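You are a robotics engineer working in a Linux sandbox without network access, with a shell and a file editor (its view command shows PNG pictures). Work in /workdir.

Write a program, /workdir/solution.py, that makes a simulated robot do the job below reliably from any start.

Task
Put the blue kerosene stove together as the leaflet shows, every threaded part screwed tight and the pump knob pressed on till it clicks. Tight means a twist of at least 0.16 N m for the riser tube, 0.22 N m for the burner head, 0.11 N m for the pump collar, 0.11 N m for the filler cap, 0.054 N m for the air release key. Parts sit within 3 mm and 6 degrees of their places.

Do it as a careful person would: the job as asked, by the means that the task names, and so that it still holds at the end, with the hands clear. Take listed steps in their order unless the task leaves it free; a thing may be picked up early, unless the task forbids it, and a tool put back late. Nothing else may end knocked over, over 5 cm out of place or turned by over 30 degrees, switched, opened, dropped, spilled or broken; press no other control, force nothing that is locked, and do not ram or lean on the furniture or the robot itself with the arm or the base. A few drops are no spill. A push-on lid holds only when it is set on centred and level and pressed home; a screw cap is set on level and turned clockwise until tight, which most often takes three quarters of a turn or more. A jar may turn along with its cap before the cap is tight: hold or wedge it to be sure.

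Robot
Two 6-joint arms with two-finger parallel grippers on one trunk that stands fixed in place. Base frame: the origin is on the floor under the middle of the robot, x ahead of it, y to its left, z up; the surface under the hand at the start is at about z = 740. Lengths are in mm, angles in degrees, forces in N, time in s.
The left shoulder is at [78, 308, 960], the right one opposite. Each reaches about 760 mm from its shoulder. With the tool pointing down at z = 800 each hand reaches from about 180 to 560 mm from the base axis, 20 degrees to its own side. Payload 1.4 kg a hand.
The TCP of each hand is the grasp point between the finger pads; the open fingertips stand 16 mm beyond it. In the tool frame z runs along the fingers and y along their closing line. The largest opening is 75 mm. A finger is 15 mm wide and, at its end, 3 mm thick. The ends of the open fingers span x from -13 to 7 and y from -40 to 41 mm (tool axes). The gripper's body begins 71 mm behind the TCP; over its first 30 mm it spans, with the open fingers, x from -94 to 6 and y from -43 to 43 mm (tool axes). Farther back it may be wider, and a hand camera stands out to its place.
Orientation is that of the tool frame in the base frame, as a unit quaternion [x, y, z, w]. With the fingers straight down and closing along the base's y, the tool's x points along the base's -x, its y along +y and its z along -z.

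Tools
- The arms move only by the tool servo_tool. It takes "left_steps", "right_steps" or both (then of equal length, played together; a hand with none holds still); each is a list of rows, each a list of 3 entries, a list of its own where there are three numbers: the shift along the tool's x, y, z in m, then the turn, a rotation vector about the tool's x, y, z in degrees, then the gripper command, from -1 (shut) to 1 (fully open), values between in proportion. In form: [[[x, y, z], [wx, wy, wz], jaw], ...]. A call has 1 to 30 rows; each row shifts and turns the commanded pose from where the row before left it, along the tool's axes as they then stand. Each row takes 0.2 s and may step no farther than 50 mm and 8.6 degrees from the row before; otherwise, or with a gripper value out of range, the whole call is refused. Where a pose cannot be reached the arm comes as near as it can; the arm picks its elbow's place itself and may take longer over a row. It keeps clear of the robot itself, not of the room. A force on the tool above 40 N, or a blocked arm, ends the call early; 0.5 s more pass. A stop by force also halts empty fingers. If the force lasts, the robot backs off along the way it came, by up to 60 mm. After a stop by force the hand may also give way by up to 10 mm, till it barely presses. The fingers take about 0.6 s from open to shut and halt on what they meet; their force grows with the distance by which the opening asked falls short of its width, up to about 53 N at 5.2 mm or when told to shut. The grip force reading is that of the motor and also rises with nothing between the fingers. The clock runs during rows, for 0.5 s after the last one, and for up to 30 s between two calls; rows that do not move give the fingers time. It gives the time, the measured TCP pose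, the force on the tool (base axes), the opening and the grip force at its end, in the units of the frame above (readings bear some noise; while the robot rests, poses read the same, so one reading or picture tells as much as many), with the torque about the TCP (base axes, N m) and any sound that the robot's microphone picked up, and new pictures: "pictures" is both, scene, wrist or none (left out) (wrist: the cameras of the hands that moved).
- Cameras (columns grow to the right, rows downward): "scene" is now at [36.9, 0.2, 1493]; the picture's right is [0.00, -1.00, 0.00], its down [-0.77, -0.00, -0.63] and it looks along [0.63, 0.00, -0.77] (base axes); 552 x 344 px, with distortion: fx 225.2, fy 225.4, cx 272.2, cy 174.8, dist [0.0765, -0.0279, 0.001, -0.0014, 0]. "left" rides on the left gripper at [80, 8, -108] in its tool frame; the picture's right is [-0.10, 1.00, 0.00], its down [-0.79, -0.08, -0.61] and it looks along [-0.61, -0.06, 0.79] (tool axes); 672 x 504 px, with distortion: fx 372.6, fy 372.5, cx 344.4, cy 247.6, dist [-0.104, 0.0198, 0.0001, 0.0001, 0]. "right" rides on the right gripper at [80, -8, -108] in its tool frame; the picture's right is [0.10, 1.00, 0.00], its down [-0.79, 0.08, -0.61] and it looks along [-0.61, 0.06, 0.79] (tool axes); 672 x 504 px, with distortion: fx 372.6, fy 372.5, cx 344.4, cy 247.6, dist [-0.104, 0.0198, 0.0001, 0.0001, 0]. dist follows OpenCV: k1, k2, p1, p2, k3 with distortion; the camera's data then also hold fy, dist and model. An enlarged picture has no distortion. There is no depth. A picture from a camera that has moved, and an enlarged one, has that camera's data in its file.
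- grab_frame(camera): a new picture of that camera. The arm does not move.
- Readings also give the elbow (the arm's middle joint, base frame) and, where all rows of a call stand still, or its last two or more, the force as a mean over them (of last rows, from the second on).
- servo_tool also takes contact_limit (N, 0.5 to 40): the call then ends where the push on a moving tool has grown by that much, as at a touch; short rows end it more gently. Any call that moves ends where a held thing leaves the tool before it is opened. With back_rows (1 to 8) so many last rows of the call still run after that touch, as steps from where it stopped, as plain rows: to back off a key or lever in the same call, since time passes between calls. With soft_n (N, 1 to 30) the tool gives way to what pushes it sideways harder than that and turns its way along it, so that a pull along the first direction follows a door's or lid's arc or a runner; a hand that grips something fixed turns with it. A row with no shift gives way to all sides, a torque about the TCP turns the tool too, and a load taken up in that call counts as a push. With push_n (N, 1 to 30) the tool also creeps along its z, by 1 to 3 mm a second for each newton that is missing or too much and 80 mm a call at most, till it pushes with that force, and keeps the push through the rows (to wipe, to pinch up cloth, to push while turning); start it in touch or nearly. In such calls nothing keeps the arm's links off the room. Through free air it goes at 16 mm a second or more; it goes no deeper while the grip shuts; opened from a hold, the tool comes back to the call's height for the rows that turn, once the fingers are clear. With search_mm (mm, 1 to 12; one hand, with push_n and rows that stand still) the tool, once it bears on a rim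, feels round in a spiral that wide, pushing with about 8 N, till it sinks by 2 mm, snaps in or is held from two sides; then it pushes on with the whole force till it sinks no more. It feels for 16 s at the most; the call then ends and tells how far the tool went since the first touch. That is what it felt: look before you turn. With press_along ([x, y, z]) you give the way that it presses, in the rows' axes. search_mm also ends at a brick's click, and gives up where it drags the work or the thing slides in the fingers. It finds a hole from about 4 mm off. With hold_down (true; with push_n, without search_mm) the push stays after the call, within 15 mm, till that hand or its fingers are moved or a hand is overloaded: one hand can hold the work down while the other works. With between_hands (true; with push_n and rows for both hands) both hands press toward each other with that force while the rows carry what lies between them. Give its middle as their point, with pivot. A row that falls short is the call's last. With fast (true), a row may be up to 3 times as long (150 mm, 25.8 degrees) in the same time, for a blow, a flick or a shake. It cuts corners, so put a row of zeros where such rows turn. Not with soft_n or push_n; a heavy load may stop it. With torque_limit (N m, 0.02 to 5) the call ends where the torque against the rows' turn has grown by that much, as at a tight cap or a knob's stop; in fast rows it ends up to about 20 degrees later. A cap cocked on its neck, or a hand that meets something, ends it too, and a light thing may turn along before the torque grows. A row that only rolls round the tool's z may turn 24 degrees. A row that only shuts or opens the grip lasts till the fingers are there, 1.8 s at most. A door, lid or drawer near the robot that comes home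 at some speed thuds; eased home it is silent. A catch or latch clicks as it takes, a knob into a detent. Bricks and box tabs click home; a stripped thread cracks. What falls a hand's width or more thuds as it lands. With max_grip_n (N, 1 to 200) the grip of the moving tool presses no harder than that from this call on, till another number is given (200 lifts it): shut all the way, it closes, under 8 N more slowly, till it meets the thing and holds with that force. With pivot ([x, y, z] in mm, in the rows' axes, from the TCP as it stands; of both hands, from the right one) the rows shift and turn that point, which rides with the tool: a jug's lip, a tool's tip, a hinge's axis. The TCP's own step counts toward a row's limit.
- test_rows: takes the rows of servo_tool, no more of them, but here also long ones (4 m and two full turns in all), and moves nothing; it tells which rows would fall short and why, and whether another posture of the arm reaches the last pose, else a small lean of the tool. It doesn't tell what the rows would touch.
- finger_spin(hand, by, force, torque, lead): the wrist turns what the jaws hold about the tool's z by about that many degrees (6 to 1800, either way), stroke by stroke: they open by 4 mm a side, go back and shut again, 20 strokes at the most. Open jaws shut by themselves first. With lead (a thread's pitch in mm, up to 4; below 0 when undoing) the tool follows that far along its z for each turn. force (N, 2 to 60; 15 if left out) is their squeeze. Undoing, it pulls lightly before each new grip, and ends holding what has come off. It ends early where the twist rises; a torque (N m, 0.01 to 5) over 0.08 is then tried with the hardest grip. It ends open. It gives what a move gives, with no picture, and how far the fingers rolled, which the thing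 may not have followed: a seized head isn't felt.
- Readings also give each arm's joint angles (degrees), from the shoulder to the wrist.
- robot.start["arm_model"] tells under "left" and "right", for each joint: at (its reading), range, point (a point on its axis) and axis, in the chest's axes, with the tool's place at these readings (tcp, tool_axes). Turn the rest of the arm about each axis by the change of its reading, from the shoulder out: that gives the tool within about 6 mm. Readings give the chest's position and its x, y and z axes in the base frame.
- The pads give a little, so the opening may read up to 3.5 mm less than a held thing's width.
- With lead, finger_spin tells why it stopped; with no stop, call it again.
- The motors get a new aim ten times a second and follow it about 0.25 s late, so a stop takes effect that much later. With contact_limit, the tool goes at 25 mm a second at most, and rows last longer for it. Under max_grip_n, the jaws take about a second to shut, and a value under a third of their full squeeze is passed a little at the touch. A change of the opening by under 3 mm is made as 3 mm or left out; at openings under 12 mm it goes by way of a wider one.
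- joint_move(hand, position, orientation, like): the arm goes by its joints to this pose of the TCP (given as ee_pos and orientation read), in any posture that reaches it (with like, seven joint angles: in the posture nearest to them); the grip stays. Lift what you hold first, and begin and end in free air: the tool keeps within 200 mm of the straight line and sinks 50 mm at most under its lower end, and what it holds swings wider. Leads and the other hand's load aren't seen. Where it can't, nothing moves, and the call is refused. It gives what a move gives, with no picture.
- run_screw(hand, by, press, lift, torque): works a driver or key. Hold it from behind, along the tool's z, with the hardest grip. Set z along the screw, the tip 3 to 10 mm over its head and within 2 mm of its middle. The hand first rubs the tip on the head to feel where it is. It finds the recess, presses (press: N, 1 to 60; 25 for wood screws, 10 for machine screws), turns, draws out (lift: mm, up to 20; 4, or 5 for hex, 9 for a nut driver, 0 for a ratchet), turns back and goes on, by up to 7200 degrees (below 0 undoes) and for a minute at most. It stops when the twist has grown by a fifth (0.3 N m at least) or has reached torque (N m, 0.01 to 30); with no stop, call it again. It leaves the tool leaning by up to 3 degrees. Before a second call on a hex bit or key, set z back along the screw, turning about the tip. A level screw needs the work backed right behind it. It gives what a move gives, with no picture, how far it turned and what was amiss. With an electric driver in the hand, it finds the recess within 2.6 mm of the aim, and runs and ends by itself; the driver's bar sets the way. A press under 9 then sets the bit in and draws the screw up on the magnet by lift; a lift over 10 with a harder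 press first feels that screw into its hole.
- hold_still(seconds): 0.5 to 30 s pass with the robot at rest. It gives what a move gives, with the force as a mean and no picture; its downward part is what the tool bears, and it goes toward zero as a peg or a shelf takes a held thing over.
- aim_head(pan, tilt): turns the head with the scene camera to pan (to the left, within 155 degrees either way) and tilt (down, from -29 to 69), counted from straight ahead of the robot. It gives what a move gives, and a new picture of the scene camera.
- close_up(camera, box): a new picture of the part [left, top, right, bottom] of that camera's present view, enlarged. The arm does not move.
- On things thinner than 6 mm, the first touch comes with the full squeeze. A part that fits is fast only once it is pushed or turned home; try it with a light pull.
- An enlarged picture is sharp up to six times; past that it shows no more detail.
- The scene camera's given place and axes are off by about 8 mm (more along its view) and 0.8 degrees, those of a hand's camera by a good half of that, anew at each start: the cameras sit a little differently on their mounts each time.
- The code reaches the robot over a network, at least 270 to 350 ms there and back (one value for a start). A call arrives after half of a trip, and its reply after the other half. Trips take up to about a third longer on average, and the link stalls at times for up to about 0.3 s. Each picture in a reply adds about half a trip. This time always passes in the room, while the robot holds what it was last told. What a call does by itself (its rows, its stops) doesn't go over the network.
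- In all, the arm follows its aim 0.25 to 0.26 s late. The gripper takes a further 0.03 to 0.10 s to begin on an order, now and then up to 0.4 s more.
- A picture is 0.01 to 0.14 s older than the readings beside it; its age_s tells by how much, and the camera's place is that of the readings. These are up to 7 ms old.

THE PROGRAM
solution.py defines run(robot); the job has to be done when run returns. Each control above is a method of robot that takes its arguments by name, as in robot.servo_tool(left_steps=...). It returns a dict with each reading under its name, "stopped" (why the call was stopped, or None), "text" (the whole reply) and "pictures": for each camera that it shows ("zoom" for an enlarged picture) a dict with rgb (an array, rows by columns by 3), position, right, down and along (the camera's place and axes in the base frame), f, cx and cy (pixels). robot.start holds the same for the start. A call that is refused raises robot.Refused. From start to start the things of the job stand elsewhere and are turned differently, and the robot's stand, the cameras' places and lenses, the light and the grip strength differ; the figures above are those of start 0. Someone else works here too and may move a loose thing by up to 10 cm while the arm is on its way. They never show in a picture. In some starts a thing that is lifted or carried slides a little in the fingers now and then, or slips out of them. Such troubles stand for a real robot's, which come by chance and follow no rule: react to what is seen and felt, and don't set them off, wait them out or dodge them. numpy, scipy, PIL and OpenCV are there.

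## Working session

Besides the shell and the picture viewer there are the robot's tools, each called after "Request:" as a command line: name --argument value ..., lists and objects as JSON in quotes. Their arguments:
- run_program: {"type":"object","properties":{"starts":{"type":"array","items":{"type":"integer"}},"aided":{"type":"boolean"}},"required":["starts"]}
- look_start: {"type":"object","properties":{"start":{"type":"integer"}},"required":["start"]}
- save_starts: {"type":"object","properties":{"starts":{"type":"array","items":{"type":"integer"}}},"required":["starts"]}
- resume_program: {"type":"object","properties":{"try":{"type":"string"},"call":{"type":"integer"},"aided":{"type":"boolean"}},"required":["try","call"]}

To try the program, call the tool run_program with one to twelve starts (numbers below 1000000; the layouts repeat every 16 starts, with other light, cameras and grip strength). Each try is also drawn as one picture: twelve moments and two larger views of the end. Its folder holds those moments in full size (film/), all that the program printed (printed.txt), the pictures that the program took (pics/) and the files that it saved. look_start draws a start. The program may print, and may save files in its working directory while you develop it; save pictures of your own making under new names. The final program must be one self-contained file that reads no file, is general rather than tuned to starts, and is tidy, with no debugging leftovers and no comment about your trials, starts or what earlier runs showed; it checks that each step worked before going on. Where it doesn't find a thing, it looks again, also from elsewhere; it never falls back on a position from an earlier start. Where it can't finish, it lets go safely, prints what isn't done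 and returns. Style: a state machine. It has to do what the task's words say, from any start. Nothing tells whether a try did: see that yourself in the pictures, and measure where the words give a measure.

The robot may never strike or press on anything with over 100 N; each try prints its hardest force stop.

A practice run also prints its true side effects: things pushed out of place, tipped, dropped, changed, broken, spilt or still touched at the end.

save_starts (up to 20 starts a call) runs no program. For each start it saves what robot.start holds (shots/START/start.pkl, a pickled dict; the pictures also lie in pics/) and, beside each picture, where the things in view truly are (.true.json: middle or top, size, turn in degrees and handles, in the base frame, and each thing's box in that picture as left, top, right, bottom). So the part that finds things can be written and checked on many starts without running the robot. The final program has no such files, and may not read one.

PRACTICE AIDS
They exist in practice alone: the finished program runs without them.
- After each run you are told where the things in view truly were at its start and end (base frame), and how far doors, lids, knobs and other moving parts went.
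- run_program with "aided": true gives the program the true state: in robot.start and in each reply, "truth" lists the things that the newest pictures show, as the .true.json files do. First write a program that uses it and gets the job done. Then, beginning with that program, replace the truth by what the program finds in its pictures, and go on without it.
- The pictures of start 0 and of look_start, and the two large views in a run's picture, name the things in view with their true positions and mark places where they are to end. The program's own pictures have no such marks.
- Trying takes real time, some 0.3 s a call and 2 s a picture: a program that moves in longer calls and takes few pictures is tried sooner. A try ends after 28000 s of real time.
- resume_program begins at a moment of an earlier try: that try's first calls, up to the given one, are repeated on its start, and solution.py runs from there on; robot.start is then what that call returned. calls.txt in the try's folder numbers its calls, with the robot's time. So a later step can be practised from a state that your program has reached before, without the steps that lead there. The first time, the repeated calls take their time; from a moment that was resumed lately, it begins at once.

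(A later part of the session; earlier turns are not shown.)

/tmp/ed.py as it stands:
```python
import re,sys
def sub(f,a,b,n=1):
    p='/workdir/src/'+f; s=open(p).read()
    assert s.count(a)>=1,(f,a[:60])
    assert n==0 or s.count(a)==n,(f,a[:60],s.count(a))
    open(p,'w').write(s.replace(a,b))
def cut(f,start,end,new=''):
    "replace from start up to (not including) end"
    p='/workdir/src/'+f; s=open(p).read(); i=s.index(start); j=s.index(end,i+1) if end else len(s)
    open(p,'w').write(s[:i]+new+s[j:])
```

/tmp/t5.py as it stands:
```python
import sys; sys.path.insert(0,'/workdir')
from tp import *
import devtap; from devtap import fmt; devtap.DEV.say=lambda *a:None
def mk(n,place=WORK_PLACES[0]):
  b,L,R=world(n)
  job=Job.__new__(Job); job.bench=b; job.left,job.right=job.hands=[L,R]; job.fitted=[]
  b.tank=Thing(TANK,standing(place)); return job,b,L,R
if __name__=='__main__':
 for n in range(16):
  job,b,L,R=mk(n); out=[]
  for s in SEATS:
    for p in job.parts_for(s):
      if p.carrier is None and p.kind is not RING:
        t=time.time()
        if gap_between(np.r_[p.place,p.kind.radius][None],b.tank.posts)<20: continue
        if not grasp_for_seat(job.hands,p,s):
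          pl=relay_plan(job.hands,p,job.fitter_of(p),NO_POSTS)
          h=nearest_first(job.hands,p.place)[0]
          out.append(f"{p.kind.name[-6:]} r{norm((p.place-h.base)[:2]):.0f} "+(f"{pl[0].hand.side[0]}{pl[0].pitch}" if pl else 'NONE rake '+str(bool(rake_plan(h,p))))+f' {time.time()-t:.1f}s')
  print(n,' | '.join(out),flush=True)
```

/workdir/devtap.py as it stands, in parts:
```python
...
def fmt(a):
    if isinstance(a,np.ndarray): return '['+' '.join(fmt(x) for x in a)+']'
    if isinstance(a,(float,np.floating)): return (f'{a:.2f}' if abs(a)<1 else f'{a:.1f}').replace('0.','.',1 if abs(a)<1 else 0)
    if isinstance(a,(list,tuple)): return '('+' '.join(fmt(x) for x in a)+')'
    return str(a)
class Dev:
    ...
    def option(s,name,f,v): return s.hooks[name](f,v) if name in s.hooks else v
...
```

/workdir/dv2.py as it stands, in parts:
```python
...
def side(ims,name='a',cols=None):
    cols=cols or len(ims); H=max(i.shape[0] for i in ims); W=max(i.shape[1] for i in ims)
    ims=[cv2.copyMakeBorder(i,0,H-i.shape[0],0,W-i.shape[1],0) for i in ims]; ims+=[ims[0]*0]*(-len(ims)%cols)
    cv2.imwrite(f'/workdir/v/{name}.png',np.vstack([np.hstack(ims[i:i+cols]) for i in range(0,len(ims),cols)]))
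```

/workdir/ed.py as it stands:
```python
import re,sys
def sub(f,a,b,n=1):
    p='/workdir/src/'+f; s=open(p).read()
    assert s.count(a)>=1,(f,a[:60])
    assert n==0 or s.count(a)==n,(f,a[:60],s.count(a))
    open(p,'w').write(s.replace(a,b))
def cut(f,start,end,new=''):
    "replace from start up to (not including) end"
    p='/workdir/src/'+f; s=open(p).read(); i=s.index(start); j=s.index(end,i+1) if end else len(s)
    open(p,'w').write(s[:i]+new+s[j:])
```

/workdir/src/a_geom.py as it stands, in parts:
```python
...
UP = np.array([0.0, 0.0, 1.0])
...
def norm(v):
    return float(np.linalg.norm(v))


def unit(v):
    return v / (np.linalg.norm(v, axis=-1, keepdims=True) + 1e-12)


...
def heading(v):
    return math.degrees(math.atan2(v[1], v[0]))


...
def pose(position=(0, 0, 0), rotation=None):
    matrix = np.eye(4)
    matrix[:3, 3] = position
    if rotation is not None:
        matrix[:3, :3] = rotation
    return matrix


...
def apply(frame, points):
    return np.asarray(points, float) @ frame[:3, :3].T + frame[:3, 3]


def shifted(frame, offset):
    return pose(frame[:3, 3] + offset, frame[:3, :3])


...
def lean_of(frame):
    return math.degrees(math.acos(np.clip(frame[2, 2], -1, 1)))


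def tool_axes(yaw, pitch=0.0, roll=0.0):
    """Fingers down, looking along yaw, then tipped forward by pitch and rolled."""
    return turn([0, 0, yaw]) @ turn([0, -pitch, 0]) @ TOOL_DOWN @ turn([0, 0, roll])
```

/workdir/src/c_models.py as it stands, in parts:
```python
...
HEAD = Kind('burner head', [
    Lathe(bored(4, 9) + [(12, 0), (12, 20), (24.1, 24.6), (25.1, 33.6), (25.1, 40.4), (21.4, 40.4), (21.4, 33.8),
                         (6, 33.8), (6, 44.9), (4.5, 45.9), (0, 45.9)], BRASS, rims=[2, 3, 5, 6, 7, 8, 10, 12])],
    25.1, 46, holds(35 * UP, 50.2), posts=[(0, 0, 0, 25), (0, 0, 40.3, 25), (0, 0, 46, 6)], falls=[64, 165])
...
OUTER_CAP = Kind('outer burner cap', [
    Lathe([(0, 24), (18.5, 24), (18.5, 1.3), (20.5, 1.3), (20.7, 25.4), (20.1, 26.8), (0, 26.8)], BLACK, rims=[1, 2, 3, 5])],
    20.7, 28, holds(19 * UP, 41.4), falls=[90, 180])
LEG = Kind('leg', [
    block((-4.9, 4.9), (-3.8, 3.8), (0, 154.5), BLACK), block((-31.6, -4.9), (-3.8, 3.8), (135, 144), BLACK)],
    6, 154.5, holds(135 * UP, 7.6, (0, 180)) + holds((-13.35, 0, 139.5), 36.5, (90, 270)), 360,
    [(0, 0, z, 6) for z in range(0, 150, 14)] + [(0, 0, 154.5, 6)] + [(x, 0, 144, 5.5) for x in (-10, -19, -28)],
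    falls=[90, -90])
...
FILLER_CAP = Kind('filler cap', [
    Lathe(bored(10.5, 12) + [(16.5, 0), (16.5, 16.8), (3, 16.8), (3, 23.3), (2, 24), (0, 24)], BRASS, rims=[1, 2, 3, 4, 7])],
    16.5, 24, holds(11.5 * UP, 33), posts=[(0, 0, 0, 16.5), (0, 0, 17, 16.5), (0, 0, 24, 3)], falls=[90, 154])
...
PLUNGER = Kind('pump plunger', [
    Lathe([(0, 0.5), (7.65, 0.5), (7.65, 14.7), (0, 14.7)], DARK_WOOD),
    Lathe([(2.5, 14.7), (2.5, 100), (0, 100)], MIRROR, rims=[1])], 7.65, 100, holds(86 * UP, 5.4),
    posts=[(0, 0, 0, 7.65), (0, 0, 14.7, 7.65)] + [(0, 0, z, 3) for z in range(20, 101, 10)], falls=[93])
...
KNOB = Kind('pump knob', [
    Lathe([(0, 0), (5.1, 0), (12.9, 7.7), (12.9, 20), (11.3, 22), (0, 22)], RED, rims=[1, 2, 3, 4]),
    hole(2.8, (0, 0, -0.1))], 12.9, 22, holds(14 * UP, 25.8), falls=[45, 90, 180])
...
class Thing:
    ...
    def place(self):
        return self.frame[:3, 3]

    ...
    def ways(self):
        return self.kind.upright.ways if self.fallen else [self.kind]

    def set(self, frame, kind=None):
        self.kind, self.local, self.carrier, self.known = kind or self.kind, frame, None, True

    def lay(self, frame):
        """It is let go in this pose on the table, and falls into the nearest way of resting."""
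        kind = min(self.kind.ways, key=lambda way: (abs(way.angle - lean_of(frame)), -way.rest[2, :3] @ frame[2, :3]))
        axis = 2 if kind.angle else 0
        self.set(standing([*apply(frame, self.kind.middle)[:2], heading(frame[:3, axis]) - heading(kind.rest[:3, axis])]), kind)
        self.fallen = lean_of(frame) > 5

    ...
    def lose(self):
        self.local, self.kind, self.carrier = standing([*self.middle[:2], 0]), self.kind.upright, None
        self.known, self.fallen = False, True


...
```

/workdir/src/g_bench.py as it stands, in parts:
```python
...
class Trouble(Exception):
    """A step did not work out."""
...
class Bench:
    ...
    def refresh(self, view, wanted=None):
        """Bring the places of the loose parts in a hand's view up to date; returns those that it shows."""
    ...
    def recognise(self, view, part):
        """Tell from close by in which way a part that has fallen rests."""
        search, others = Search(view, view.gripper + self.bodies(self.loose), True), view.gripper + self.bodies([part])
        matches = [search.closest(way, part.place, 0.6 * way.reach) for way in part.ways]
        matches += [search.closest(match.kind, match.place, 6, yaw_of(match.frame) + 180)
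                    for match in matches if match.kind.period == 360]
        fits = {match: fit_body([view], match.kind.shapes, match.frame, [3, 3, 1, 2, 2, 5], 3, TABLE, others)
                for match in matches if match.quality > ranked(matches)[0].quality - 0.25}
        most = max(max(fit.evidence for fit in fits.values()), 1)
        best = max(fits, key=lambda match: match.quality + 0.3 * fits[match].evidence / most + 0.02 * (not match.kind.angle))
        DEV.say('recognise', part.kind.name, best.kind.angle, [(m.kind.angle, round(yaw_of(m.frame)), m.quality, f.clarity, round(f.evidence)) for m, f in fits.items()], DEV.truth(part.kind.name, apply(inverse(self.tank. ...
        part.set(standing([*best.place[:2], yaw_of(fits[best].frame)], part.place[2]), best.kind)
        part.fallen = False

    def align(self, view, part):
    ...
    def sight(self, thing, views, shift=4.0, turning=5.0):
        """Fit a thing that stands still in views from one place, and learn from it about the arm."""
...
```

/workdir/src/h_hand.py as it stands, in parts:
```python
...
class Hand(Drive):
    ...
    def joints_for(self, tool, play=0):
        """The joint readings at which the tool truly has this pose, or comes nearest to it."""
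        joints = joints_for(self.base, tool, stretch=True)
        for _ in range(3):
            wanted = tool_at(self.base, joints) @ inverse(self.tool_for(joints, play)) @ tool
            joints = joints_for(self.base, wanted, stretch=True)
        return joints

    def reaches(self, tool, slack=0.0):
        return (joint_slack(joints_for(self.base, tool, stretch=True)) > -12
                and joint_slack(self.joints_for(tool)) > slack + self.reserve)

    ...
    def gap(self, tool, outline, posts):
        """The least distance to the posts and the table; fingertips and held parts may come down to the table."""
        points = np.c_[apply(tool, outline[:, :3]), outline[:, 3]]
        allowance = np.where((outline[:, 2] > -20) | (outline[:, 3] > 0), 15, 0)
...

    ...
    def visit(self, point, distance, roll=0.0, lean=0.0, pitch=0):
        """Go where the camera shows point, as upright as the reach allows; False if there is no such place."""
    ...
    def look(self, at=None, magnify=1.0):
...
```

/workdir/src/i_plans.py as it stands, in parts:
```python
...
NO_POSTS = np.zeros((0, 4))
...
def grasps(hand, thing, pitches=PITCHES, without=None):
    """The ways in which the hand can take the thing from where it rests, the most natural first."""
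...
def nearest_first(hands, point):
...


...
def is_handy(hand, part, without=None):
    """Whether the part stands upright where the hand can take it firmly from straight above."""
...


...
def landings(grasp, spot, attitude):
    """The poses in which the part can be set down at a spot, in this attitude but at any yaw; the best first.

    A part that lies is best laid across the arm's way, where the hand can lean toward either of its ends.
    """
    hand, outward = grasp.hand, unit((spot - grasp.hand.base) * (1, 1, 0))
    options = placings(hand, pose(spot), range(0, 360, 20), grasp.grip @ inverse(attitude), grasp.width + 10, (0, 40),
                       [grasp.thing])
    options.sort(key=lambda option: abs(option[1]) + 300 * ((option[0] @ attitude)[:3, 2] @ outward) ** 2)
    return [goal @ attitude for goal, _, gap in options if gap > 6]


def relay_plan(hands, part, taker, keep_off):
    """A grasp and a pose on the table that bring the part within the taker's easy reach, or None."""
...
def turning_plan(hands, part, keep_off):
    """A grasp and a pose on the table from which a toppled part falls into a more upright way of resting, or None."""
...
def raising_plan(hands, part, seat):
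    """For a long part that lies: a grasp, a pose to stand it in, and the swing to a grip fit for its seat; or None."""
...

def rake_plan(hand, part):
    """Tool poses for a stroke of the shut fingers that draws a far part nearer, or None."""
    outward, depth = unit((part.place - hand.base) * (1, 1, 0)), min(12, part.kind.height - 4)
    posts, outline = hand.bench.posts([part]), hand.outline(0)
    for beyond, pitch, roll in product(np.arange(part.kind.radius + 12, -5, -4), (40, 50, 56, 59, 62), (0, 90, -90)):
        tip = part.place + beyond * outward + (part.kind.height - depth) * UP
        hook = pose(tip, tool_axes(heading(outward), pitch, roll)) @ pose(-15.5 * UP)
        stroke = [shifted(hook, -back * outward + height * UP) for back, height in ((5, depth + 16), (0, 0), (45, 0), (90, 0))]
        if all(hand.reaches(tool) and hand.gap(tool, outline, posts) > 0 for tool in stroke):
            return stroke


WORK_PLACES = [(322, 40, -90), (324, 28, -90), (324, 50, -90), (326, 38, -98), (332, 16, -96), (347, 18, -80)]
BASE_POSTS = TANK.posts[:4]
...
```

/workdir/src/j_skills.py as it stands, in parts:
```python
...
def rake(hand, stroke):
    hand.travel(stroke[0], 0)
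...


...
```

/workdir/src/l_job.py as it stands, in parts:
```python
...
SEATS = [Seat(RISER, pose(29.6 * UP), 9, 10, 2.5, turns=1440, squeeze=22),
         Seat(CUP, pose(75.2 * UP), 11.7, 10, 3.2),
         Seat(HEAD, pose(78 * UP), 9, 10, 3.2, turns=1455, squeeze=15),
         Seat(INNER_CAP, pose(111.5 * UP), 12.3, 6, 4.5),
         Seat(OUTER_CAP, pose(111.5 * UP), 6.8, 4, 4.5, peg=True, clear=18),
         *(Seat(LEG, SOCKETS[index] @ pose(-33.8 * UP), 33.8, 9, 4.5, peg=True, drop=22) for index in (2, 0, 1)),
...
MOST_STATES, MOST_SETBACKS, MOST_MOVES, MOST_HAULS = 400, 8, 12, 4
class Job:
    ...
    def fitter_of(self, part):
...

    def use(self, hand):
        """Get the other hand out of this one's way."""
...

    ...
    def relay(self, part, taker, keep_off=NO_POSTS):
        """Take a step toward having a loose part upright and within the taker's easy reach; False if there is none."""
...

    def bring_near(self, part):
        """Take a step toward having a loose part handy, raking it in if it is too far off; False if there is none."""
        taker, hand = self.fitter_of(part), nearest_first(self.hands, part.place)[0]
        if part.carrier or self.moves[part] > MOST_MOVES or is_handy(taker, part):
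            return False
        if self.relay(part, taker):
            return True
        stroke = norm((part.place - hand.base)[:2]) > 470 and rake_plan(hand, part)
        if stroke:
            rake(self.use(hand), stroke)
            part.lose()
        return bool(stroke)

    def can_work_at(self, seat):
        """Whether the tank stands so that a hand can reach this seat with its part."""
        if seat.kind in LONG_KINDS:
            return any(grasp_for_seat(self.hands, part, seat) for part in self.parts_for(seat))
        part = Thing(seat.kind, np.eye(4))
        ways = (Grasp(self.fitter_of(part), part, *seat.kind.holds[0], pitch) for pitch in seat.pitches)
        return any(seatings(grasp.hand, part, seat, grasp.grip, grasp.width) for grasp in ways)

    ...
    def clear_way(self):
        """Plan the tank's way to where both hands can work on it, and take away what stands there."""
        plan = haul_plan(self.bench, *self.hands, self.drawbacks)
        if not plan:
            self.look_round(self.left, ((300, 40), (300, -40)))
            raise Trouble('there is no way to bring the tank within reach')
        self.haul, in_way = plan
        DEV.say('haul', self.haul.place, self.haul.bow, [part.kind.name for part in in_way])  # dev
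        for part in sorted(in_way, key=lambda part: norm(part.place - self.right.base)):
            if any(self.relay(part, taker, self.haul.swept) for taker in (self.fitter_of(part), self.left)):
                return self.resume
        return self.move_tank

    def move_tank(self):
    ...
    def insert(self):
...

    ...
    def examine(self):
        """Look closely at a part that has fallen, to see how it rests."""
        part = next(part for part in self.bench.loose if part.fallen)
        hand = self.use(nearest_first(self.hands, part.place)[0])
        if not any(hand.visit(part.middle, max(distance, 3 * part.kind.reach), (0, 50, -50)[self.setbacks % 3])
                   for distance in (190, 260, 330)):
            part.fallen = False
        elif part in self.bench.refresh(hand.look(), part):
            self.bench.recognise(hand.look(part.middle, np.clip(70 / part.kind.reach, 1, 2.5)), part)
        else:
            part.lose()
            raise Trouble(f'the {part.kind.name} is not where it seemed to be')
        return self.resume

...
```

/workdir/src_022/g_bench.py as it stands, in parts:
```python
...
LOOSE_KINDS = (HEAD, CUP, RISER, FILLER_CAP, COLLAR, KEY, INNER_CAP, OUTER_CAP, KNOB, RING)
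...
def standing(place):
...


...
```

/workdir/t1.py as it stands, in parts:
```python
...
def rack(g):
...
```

```bash
cd /workdir && for s in 401 414 400 402 405; do echo == $s; grep -E " put |haul |tank \[|SETBACK|before .*filler" runs/022_start$s/dev.txt | cut -c1-150 | head -14; done
```

```text
== 401
66s c24 p16 haul [324.0 50.0] -18 (inner burner cap riser tube priming cup)
95s c35 p17 put priming cup [306.3 -392.8 740.0] ((T [447.0 -376.9] .00 13.0 -65.0 0))
95s c35 p17 haul [324.0 50.0] -18 (inner burner cap riser tube)
118s c46 p18 put riser tube [468.7 -318.7 740.0] ((T [398.3 -205.1] .00 57.0 -78.0 0))
118s c46 p18 haul [324.0 28.0] 0 (inner burner cap)
151s c59 p20 put inner burner cap [425.7 -419.5 740.0] ((T [491.5 -262.4] .00 18.0 7.0 0))
151s c59 p20 haul [324.0 50.0] -18 ()
249s c105 p28 tank [323.6 49.6 740.0] -88.1 (T [332.2 59.1] -86.0 0) (True True True True True True True True True True True True True True)
295s c115 p29 SETBACK Trouble('the fingers stand at 0.0 mm instead of 41.4')
310s c122 p30 before left filler cap 20 1.1 [15.6 -6.9 .00 .00 .00 .00]
332s c130 p30 put filler cap [438.2 -78.7 740.0] ((T [132.0 107.8] .00 24.0 -73.0 0))
728s c285 p47 SETBACK Trouble('the fingers have lost the burner head')
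749s c297 p53 SETBACK Trouble('the burner head is not on the stove')
921s c340 p80 SETBACK Trouble('the burner head is nowhere in sight')
== 414
70s c24 p16 haul [322.0 40.0] -18 (outer burner cap inner burner cap riser tube)
99s c36 p17 put riser tube [288.3 -405.6 740.0] ((T [523.7 -303.1] .00 57.0 -28.0 0))
99s c36 p17 haul [322.0 40.0] -18 (outer burner cap inner burner cap)
126s c48 p18 put outer burner cap [466.9 -498.7 740.0] ((T [606.5 -120.6] .00 28.0 10.0 0))
126s c48 p18 haul [322.0 40.0] -18 (inner burner cap)
152s c58 p19 put inner burner cap [472.9 -257.9 740.0] ((T [369.5 -122.8] .00 18.0 -97.0 0))
152s c58 p19 haul [322.0 40.0] -18 ()
249s c103 p27 tank [322.1 39.7 740.0] -88.5 (T [323.2 45.1] -86.0 0) (True True True True True True True True True True True True True True)
280s c105 p28 before left filler cap 20 35.1 [5.6 -2.5 .00 -.00 .00 -.00]
307s c116 p28 put filler cap [453.5 -73.5 740.0] ((T [118.1 123.8] .00 24.0 -25.0 0))
330s c124 p29 SETBACK Trouble('the fingers stand at 6.5 mm instead of 25.4')
519s c184 p41 put priming cup [485.2 -165.3 740.0] ((T [211.8 157.7] .00 13.0 11.0 0))
603s c218 p44 SETBACK Trouble('the priming cup does not slide down')
657s c243 p52 SETBACK Trouble('the priming cup is not on the stove')
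== 400
71s c24 p16 haul [322.0 40.0] 18 ()
151s c61 p24 tank [316.6 42.5 740.0] -89.7 (T [308.0 42.3] -90.0 0) (True True True True True True True True True True True True True True)
207s c76 p25 put inner burner cap [482.7 -436.2 740.0] ((T [484.3 161.0] .00 18.0 -53.0 0))
216s c79 p26 before left filler cap 20 2.6 [-4.8 -.46 .00 .00 .00 -.00]
238s c87 p26 put filler cap [455.3 -72.7 740.0] ((T [115.3 133.0] .00 24.0 -62.0 0))
268s c99 p27 put pump knob [436.9 -524.8 740.0] ((T [571.3 117.0] .00 22.0 -51.0 0))
962s c347 p68 SETBACK Trouble('the fingers stand at 0.0 mm instead of 36.5')
972s c351 p68 SETBACK Trouble('the leg is nowhere in sight')
974s c353 p68 SETBACK Trouble('the leg is nowhere in sight')
977s c355 p68 SETBACK Trouble('the leg is nowhere in sight')
979s c357 p68 SETBACK Trouble('the leg is nowhere in sight')
982s c359 p68 SETBACK Trouble('the leg is nowhere in sight')
992s c362 p69 before right filler cap 0 4.6 [1.1 -4.1 .00 .00 .00 -.00]
== 402
70s c24 p16 haul [322.0 40.0] 36 (riser tube)
102s c39 p17 put riser tube [319.4 -285.9 740.0] ((T [379.6 -310.2] .00 57.0 -56.0 0))
102s c39 p17 haul [322.0 40.0] 36 ()
188s c77 p25 tank [319.9 46.9 740.0] -90.5 (T [317.2 49.3] -91.0 0) (True True True True True True True True True True True True True True)
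238s c88 p26 put outer burner cap [423.8 -464.7 740.0] ((T [515.4 110.8] .00 28.0 -49.0 0))
246s c91 p27 before left filler cap 20 2.9 [-.93 -8.0 .00 .00 .00 -.00]
273s c103 p27 put filler cap [454.0 -72.8 740.0] ((T [118.0 132.9] .00 24.0 -70.0 0))
302s c115 p28 put air release key [499.7 -407.2 740.0] ((T [455.2 181.8] .00 22.0 70.0 0))
324s c125 p29 put pump collar [349.0 -554.2 740.0] ((T [605.8 35.4] .00 15.0 -64.0 0))
610s c264 p38 SETBACK Trouble('the riser tube does not go in')
== 405
72s c24 p16 haul [322.0 40.0] 0 (riser tube)
100s c36 p17 put riser tube [317.8 -330.7 740.0] ((T [429.3 -169.6] .00 57.0 58.0 0))
100s c36 p17 haul [322.0 40.0] 0 ()
179s c71 p25 tank [318.4 39.0 740.0] -87.9 (T [314.4 42.2] -87.0 0) (True True True True True False False True True True True True True True)
179s c71 p25 haul [322.0 40.0] 0 ()
257s c97 p33 tank [319.2 40.4 740.0] -88.0 (T [314.4 43.2] -87.0 0) (True True True True True False False True True True True True True True)
257s c97 p33 haul [322.0 40.0] 0 ()
332s c123 p41 tank [319.6 40.8 740.0] -88.1 (T [315.4 43.2] -87.0 0) (True True True True True False False True True True True True True True)
332s c123 p41 haul [322.0 40.0] 0 ()
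415s c149 p49 tank [320.0 40.9 740.0] -88.2 (T [315.4 43.2] -87.0 0) (True True True True True False False True True True True True True True)
448s c151 p50 before left filler cap 28 3.5 [13.7 -9.0 .00 .00 .00 -.00]
476s c163 p50 put filler cap [468.9 -104.7 740.0] ((T [159.1 147.4] .00 24.0 -32.0 0))
505s c175 p51 put air release key [470.9 -494.1 740.0] ((T [539.6 126.5] .00 22.0 -32.0 0))
528s c185 p52 put pump collar [364.6 -435.4 740.0] ((T [477.0 22.6] .00 15.0 -22.0 0))
```

```bash
cd /workdir && cat > /tmp/e3.py <<'EOF'
import sys; sys.path.insert(0,'/workdir')
from ed import *
cut('i_plans.py','def rake_plan','WORK_PLACES =','''def rake_plan(hand, part):
    """Tool poses for a stroke of the shut fingers that draws a far part nearer, from behind it or on its top; or None."""
    outward, depth = unit((part.place - hand.base) * (1, 1, 0)), min(10, part.kind.height - 4)
    posts, outline = hand.bench.posts([part]), hand.outline(0)
    for beyond, pitch, roll in product(np.arange(part.kind.radius + 12, -5, -2), (40, 50, 56, 62, 66, 69), (0, 90, -90)):
        tip = part.place + beyond * outward + (part.kind.height - depth) * UP
        hook = pose(tip, tool_axes(heading(outward), pitch, roll)) @ pose(-15.5 * UP)
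        stroke = [shifted(hook, -back * outward + height * UP) for back, height in ((0, depth + 20), (0, 0), (45, 0), (90, 0))]
        if all(hand.reaches(tool) and hand.gap(tool, outline, posts) > -4 for tool in stroke):
            return stroke


''')
cut('l_job.py','    def bring_near','    def can_work_at','''    def look_closely(self, hand, part):
        """A view of a loose part from close by, or None if the hand cannot get there."""
        roll = (0, 50, -50)[self.setbacks % 3]
        if any(self.use(hand).visit(part.middle, max(distance, 3 * part.kind.reach), roll) for distance in (190, 260, 330)):
            view = hand.look()
            if part not in self.bench.refresh(view, part):
                part.lose()
                raise Trouble(f'the {part.kind.name} is not where it seemed to be')
            return view

    def draw_in(self, part):
        """Rake in a part that is too far off to be gripped; False if it is not, or if that cannot be done."""
        hand = nearest_first(self.hands, part.place)[0]
        if norm((part.place - hand.base)[:2]) < 470 or grasps(hand, part):
            return False
        view = self.look_closely(hand, part)
        if view:
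            self.bench.sight(part, [view])
        stroke = rake_plan(hand, part)
        if stroke:
            rake(hand, stroke)
            part.lose()
        return bool(stroke)

    def bring_near(self, part):
        """Take a step toward having a loose part handy; False if there is none."""
        taker = self.fitter_of(part)
        if part.carrier or self.moves[part] > MOST_MOVES or is_handy(taker, part):
            return False
        return self.relay(part, taker) or self.draw_in(part)

''')
cut('l_job.py','        hand = self.use(nearest_first(self.hands, part.place)[0])\n        if not any(hand.visit','        return self.resume\n\n    def finish','''        hand = nearest_first(self.hands, part.place)[0]
        if self.look_closely(hand, part):
            self.bench.recognise(hand.look(part.middle, np.clip(70 / part.kind.reach, 1, 2.5)), part)
        part.fallen = False
''')
sub('g_bench.py',"part.place[2]), best.kind)\n        part.fallen = False\n","part.place[2]), best.kind)\n")
EOF
python3 /tmp/e3.py; cat > /tmp/t7.py <<'EOF'
import sys; sys.path[:0]=['/workdir','/tmp']
from t5 import *
job,b,L,R=mk(15)
p=next(p for p in b.parts if p.kind is KNOB)
for dx in (0,4,8,-4,-10,-20,-40,-55):
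    p.set(standing([794+dx,-307,0])); t=time.time(); s=rake_plan(R,p)
    print(dx,len(grasps(R,p)),s and (fmt(apply(s[1],15.5*UP)-p.place),fmt(R.joints_for(s[1]))),round(time.time()-t,1))
# turning and raising plans
for n,(x,y) in ((0,(470,-250)),(0,(600,-330)),(0,(300,-420)),(0,(450,60))):
  job,b,L,R=mk(n)
  for p in b.loose: p.known=False
  for k in LOOSE_KINDS:
    p=next(p for p in b.parts if p.kind is k)
    for way in k.ways[1:]:
      out=[]
      for yaw in (0,45,90,135,180) if way.period else (0,):
        p.set(standing([x,y,yaw]),way); steps=''; t=time.time()
        for _ in range(6):
            if not p.kind.angle and is_handy(R,p): break
            pl=turning_plan(job.hands,p,NO_POSTS); c='T'
            if not pl: pl=relay_plan(job.hands,p,R,NO_POSTS); c='r'
            if not pl: steps+='X'; break
            p.kind=p.kind.upright; p.lay(pl[1]); steps+=f'{c}{lean_of(pl[1]):.0f}'
        out.append(steps+f'/{time.time()-t:.0f}')
      print((x,y),k.name[-6:],way.angle,' '.join(out),flush=True)
    p.known=False
EOF
timeout 570 python3 /tmp/t7.py
```

```text
0 0 None 1.2
4 0 None 0.9
8 0 None 0.6
-4 0 None 1.5
-10 0 ('[-3.1 .03 12.0]', '[-5.0 81.4 46.8 -4.1 3.7 87.5]') 1.8
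-20 0 ('[6.9 -.07 12.0]', '[-5.0 81.4 46.8 -4.1 3.7 87.5]') 1.6
-40 0 ('[24.9 -.25 12.0]', '[-5.0 80.7 48.3 -4.9 3.7 87.5]') 0.1
-55 0 ('[24.9 -.25 12.0]', '[-5.0 77.8 49.2 3.1 3.4 87.1]') 0.1
(470, -250) r head 64 T10/1 T10/1 T2/1 T4/1 T2/1
(470, -250) r head 165 r165r165r165r165r165r165/3 r165r165r165r165r165r165/3 T75T2/2 r165T75T2/2 T75T2/1
(470, -250) ng cup 180 T90T90/8
(470, -250) r tube 90 r90T0/1 r90T0/1 T0/1 r90T0/1 T0/0
(470, -250) er cap 90 r90T6/2 r90T6/2 T6/1 r90T6/2 T6/1
(470, -250) er cap 154 r154r154r154r154r154r154/3 r154r154r154r154r154r154/3 T70T6/2 r154T64T6/2 T64T6/1
(470, -250) collar 90 r90T6/2 r90T6/2 T6/1 r90T6/2 T6/1
(470, -250) collar 180 T96T6/5
(470, -250) se key 90 r90T6/1 r90T6/1 T6/1 r90T6/1 T6/0
(470, -250) se key 113 r113T29/1 r113T29/1 T29/1 r113T29/1 T29/0
(470, -250) er cap 90 r90T6/2 r90T6/2 T6/1 r90T6/2 T6/1
(470, -250) er cap 180 T96T6/5
(470, -250) er cap 90 r90T6/2 r90T6/2 T6/1 r90T6/2 T6/1
(470, -250) er cap 180 T90T6/5
(470, -250) p knob 45 T3/1 T3/1 T3/1 T3/1 T3/1
(470, -250) p knob 90 r90T6/2 r90T6/2 T6/1 r90T6/2 T6/1
(470, -250) p knob 180 T96T6/5
(600, -330) r head 64 r64T2/1 r64T2/1 X/0 T2/1 T2/1
(600, -330) r head 165 r165r165r165r165r165r165/2 r165r165r165r165r165r165/3 X/0 T75T2/1 T75T2/1
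(600, -330) ng cup 180 T90T90/5
(600, -330) r tube 90 r90T0/1 r90T0/1 X/0 T0/0 T0/0
(600, -330) er cap 90 r90T6/1 r90T6/1 X/0 T6/1 T6/1
(600, -330) er cap 154 r154r154r154r154r154r154/3 r154r154r154r154r154r154/3 X/0 T64T6/1 T64T6/1
(600, -330) collar 90 r90T6/1 r90T6/1 X/0 T6/1 T6/1
(600, -330) collar 180 T96T6/2
(600, -330) se key 90 r90T6/1 r90T6/1 X/0 T6/0 T6/0
(600, -330) se key 113 r113T29/1 r113T29/1 X/0 T29/0 T29/0
(600, -330) er cap 90 r90T6/1 r90T6/2 X/0 T6/1 T6/1
(600, -330) er cap 180 T96T6/3
(600, -330) er cap 90 r90T6/2 r90T6/2 X/0 T6/1 T6/1
(600, -330) er cap 180 T90T6/2
(600, -330) p knob 45 r45T3/1 r45T3/1 X/0 T3/1 T3/1
(600, -330) p knob 90 r90T6/1 r90T6/1 X/0 T6/1 T6/1
(600, -330) p knob 180 T96T6/2
(300, -420) r head 64 T2/1 T2/1 T2/1 T2/1 T2/1
(300, -420) r head 165 T87T2/1 T75T2/2 T75T2/2 T87T2/1 T87T2/1
(300, -420) ng cup 180 T90T90T90T90T90T90/23
(300, -420) r tube 90 T0/0 T0/1 T0/1 T12/1 T12/1
(300, -420) er cap 90 T6/1 T6/1 T6/1 r90T6/2 r90T6/2
(300, -420) er cap 154 T70T6/1 T70T6/2 T64T6/2 r154r154r154r154r154r154/3 r154r154r154r154r154r154/3
(300, -420) collar 90 T6/1 T6/1 T6/1 r90T6/1 r90T6/1
(300, -420) collar 180 T96T6/5
(300, -420) se key 90 T6/0 T6/1 T6/1 r90T6/1 r90T6/1
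(300, -420) se key 113 T29/0 T29/1 T29/1 r113T29/1 r113T29/1
(300, -420) er cap 90 T6/1 T6/1 T6/1 r90T6/1 r90T6/1
(300, -420) er cap 180 T96T6/5
(300, -420) er cap 90 T12/1 T6/1 T6/1 T12/1 T12/1
(300, -420) er cap 180 T90T6/5
(300, -420) p knob 45 T3/1 T3/1 T3/1 T3/1 T3/1
(300, -420) p knob 90 T6/1 T6/1 T6/1 r90T6/1 r90T6/2
(300, -420) p knob 180 T96T6/5
(450, 60) r head 64 T10r0/2 T2r0/2 T2r0/2 T2r0/2 T2r0/2
(450, 60) r head 165 r165r165r165r165r165r165/3 r165r165r165r165r165r165/3 X/1 T75T2r0/3 T87T2r0/3
(450, 60) ng cup 180 T90T90r0/11
(450, 60) r tube 90 r90T0/1 r90T0/2 T0r0/1 T0r0/1 T12r0/1
(450, 60) er cap 90 r90T6/2 r90T6/2 T6r0/2 T6r0/2 r90T6r0/3
(450, 60) er cap 154 r154r154r154r154r154r154/3 r154r154r154r154r154r154/4 T70T6/2 T64r90T6r0/4 r154r154r154r154r154r154/3
(450, 60) collar 90 r90r90T6r0/3 r90r90T6r0/4 T6r0/2 T6r0/2 r90T6r0/3
(450, 60) collar 180 T96T6/7
(450, 60) se key 90 r90r90T6r0/2 r90r90T6r0/2 T6r0/1 T6r0/1 r90r90T6r0/2
(450, 60) se key 113 r113r113T29r0/2 r113r113T29r0/2 T29r0/1 T29r0/1 r113r113T29r0/2
(450, 60) er cap 90 r90r90T6r0/3 r90r90T6r0/3 T6r0/2 T6r0/2 r90r90T6r0/3
(450, 60) er cap 180 T96T6/6
(450, 60) er cap 90 r90r90T6r0/3 r90r90T6r0/3 T6r0/2 T6r0/2 T12r0/2
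(450, 60) er cap 180 T90T6/7
(450, 60) p knob 45 T3r0/2 T3r0/2 T3r0/2 T3r0/2 T3r0/2
(450, 60) p knob 90 r90r90T6r0/3 r90r90T6r0/3 T6r0/2 T6r0/2 r90T6r0/2
(450, 60) p knob 180 T96T6/6
```

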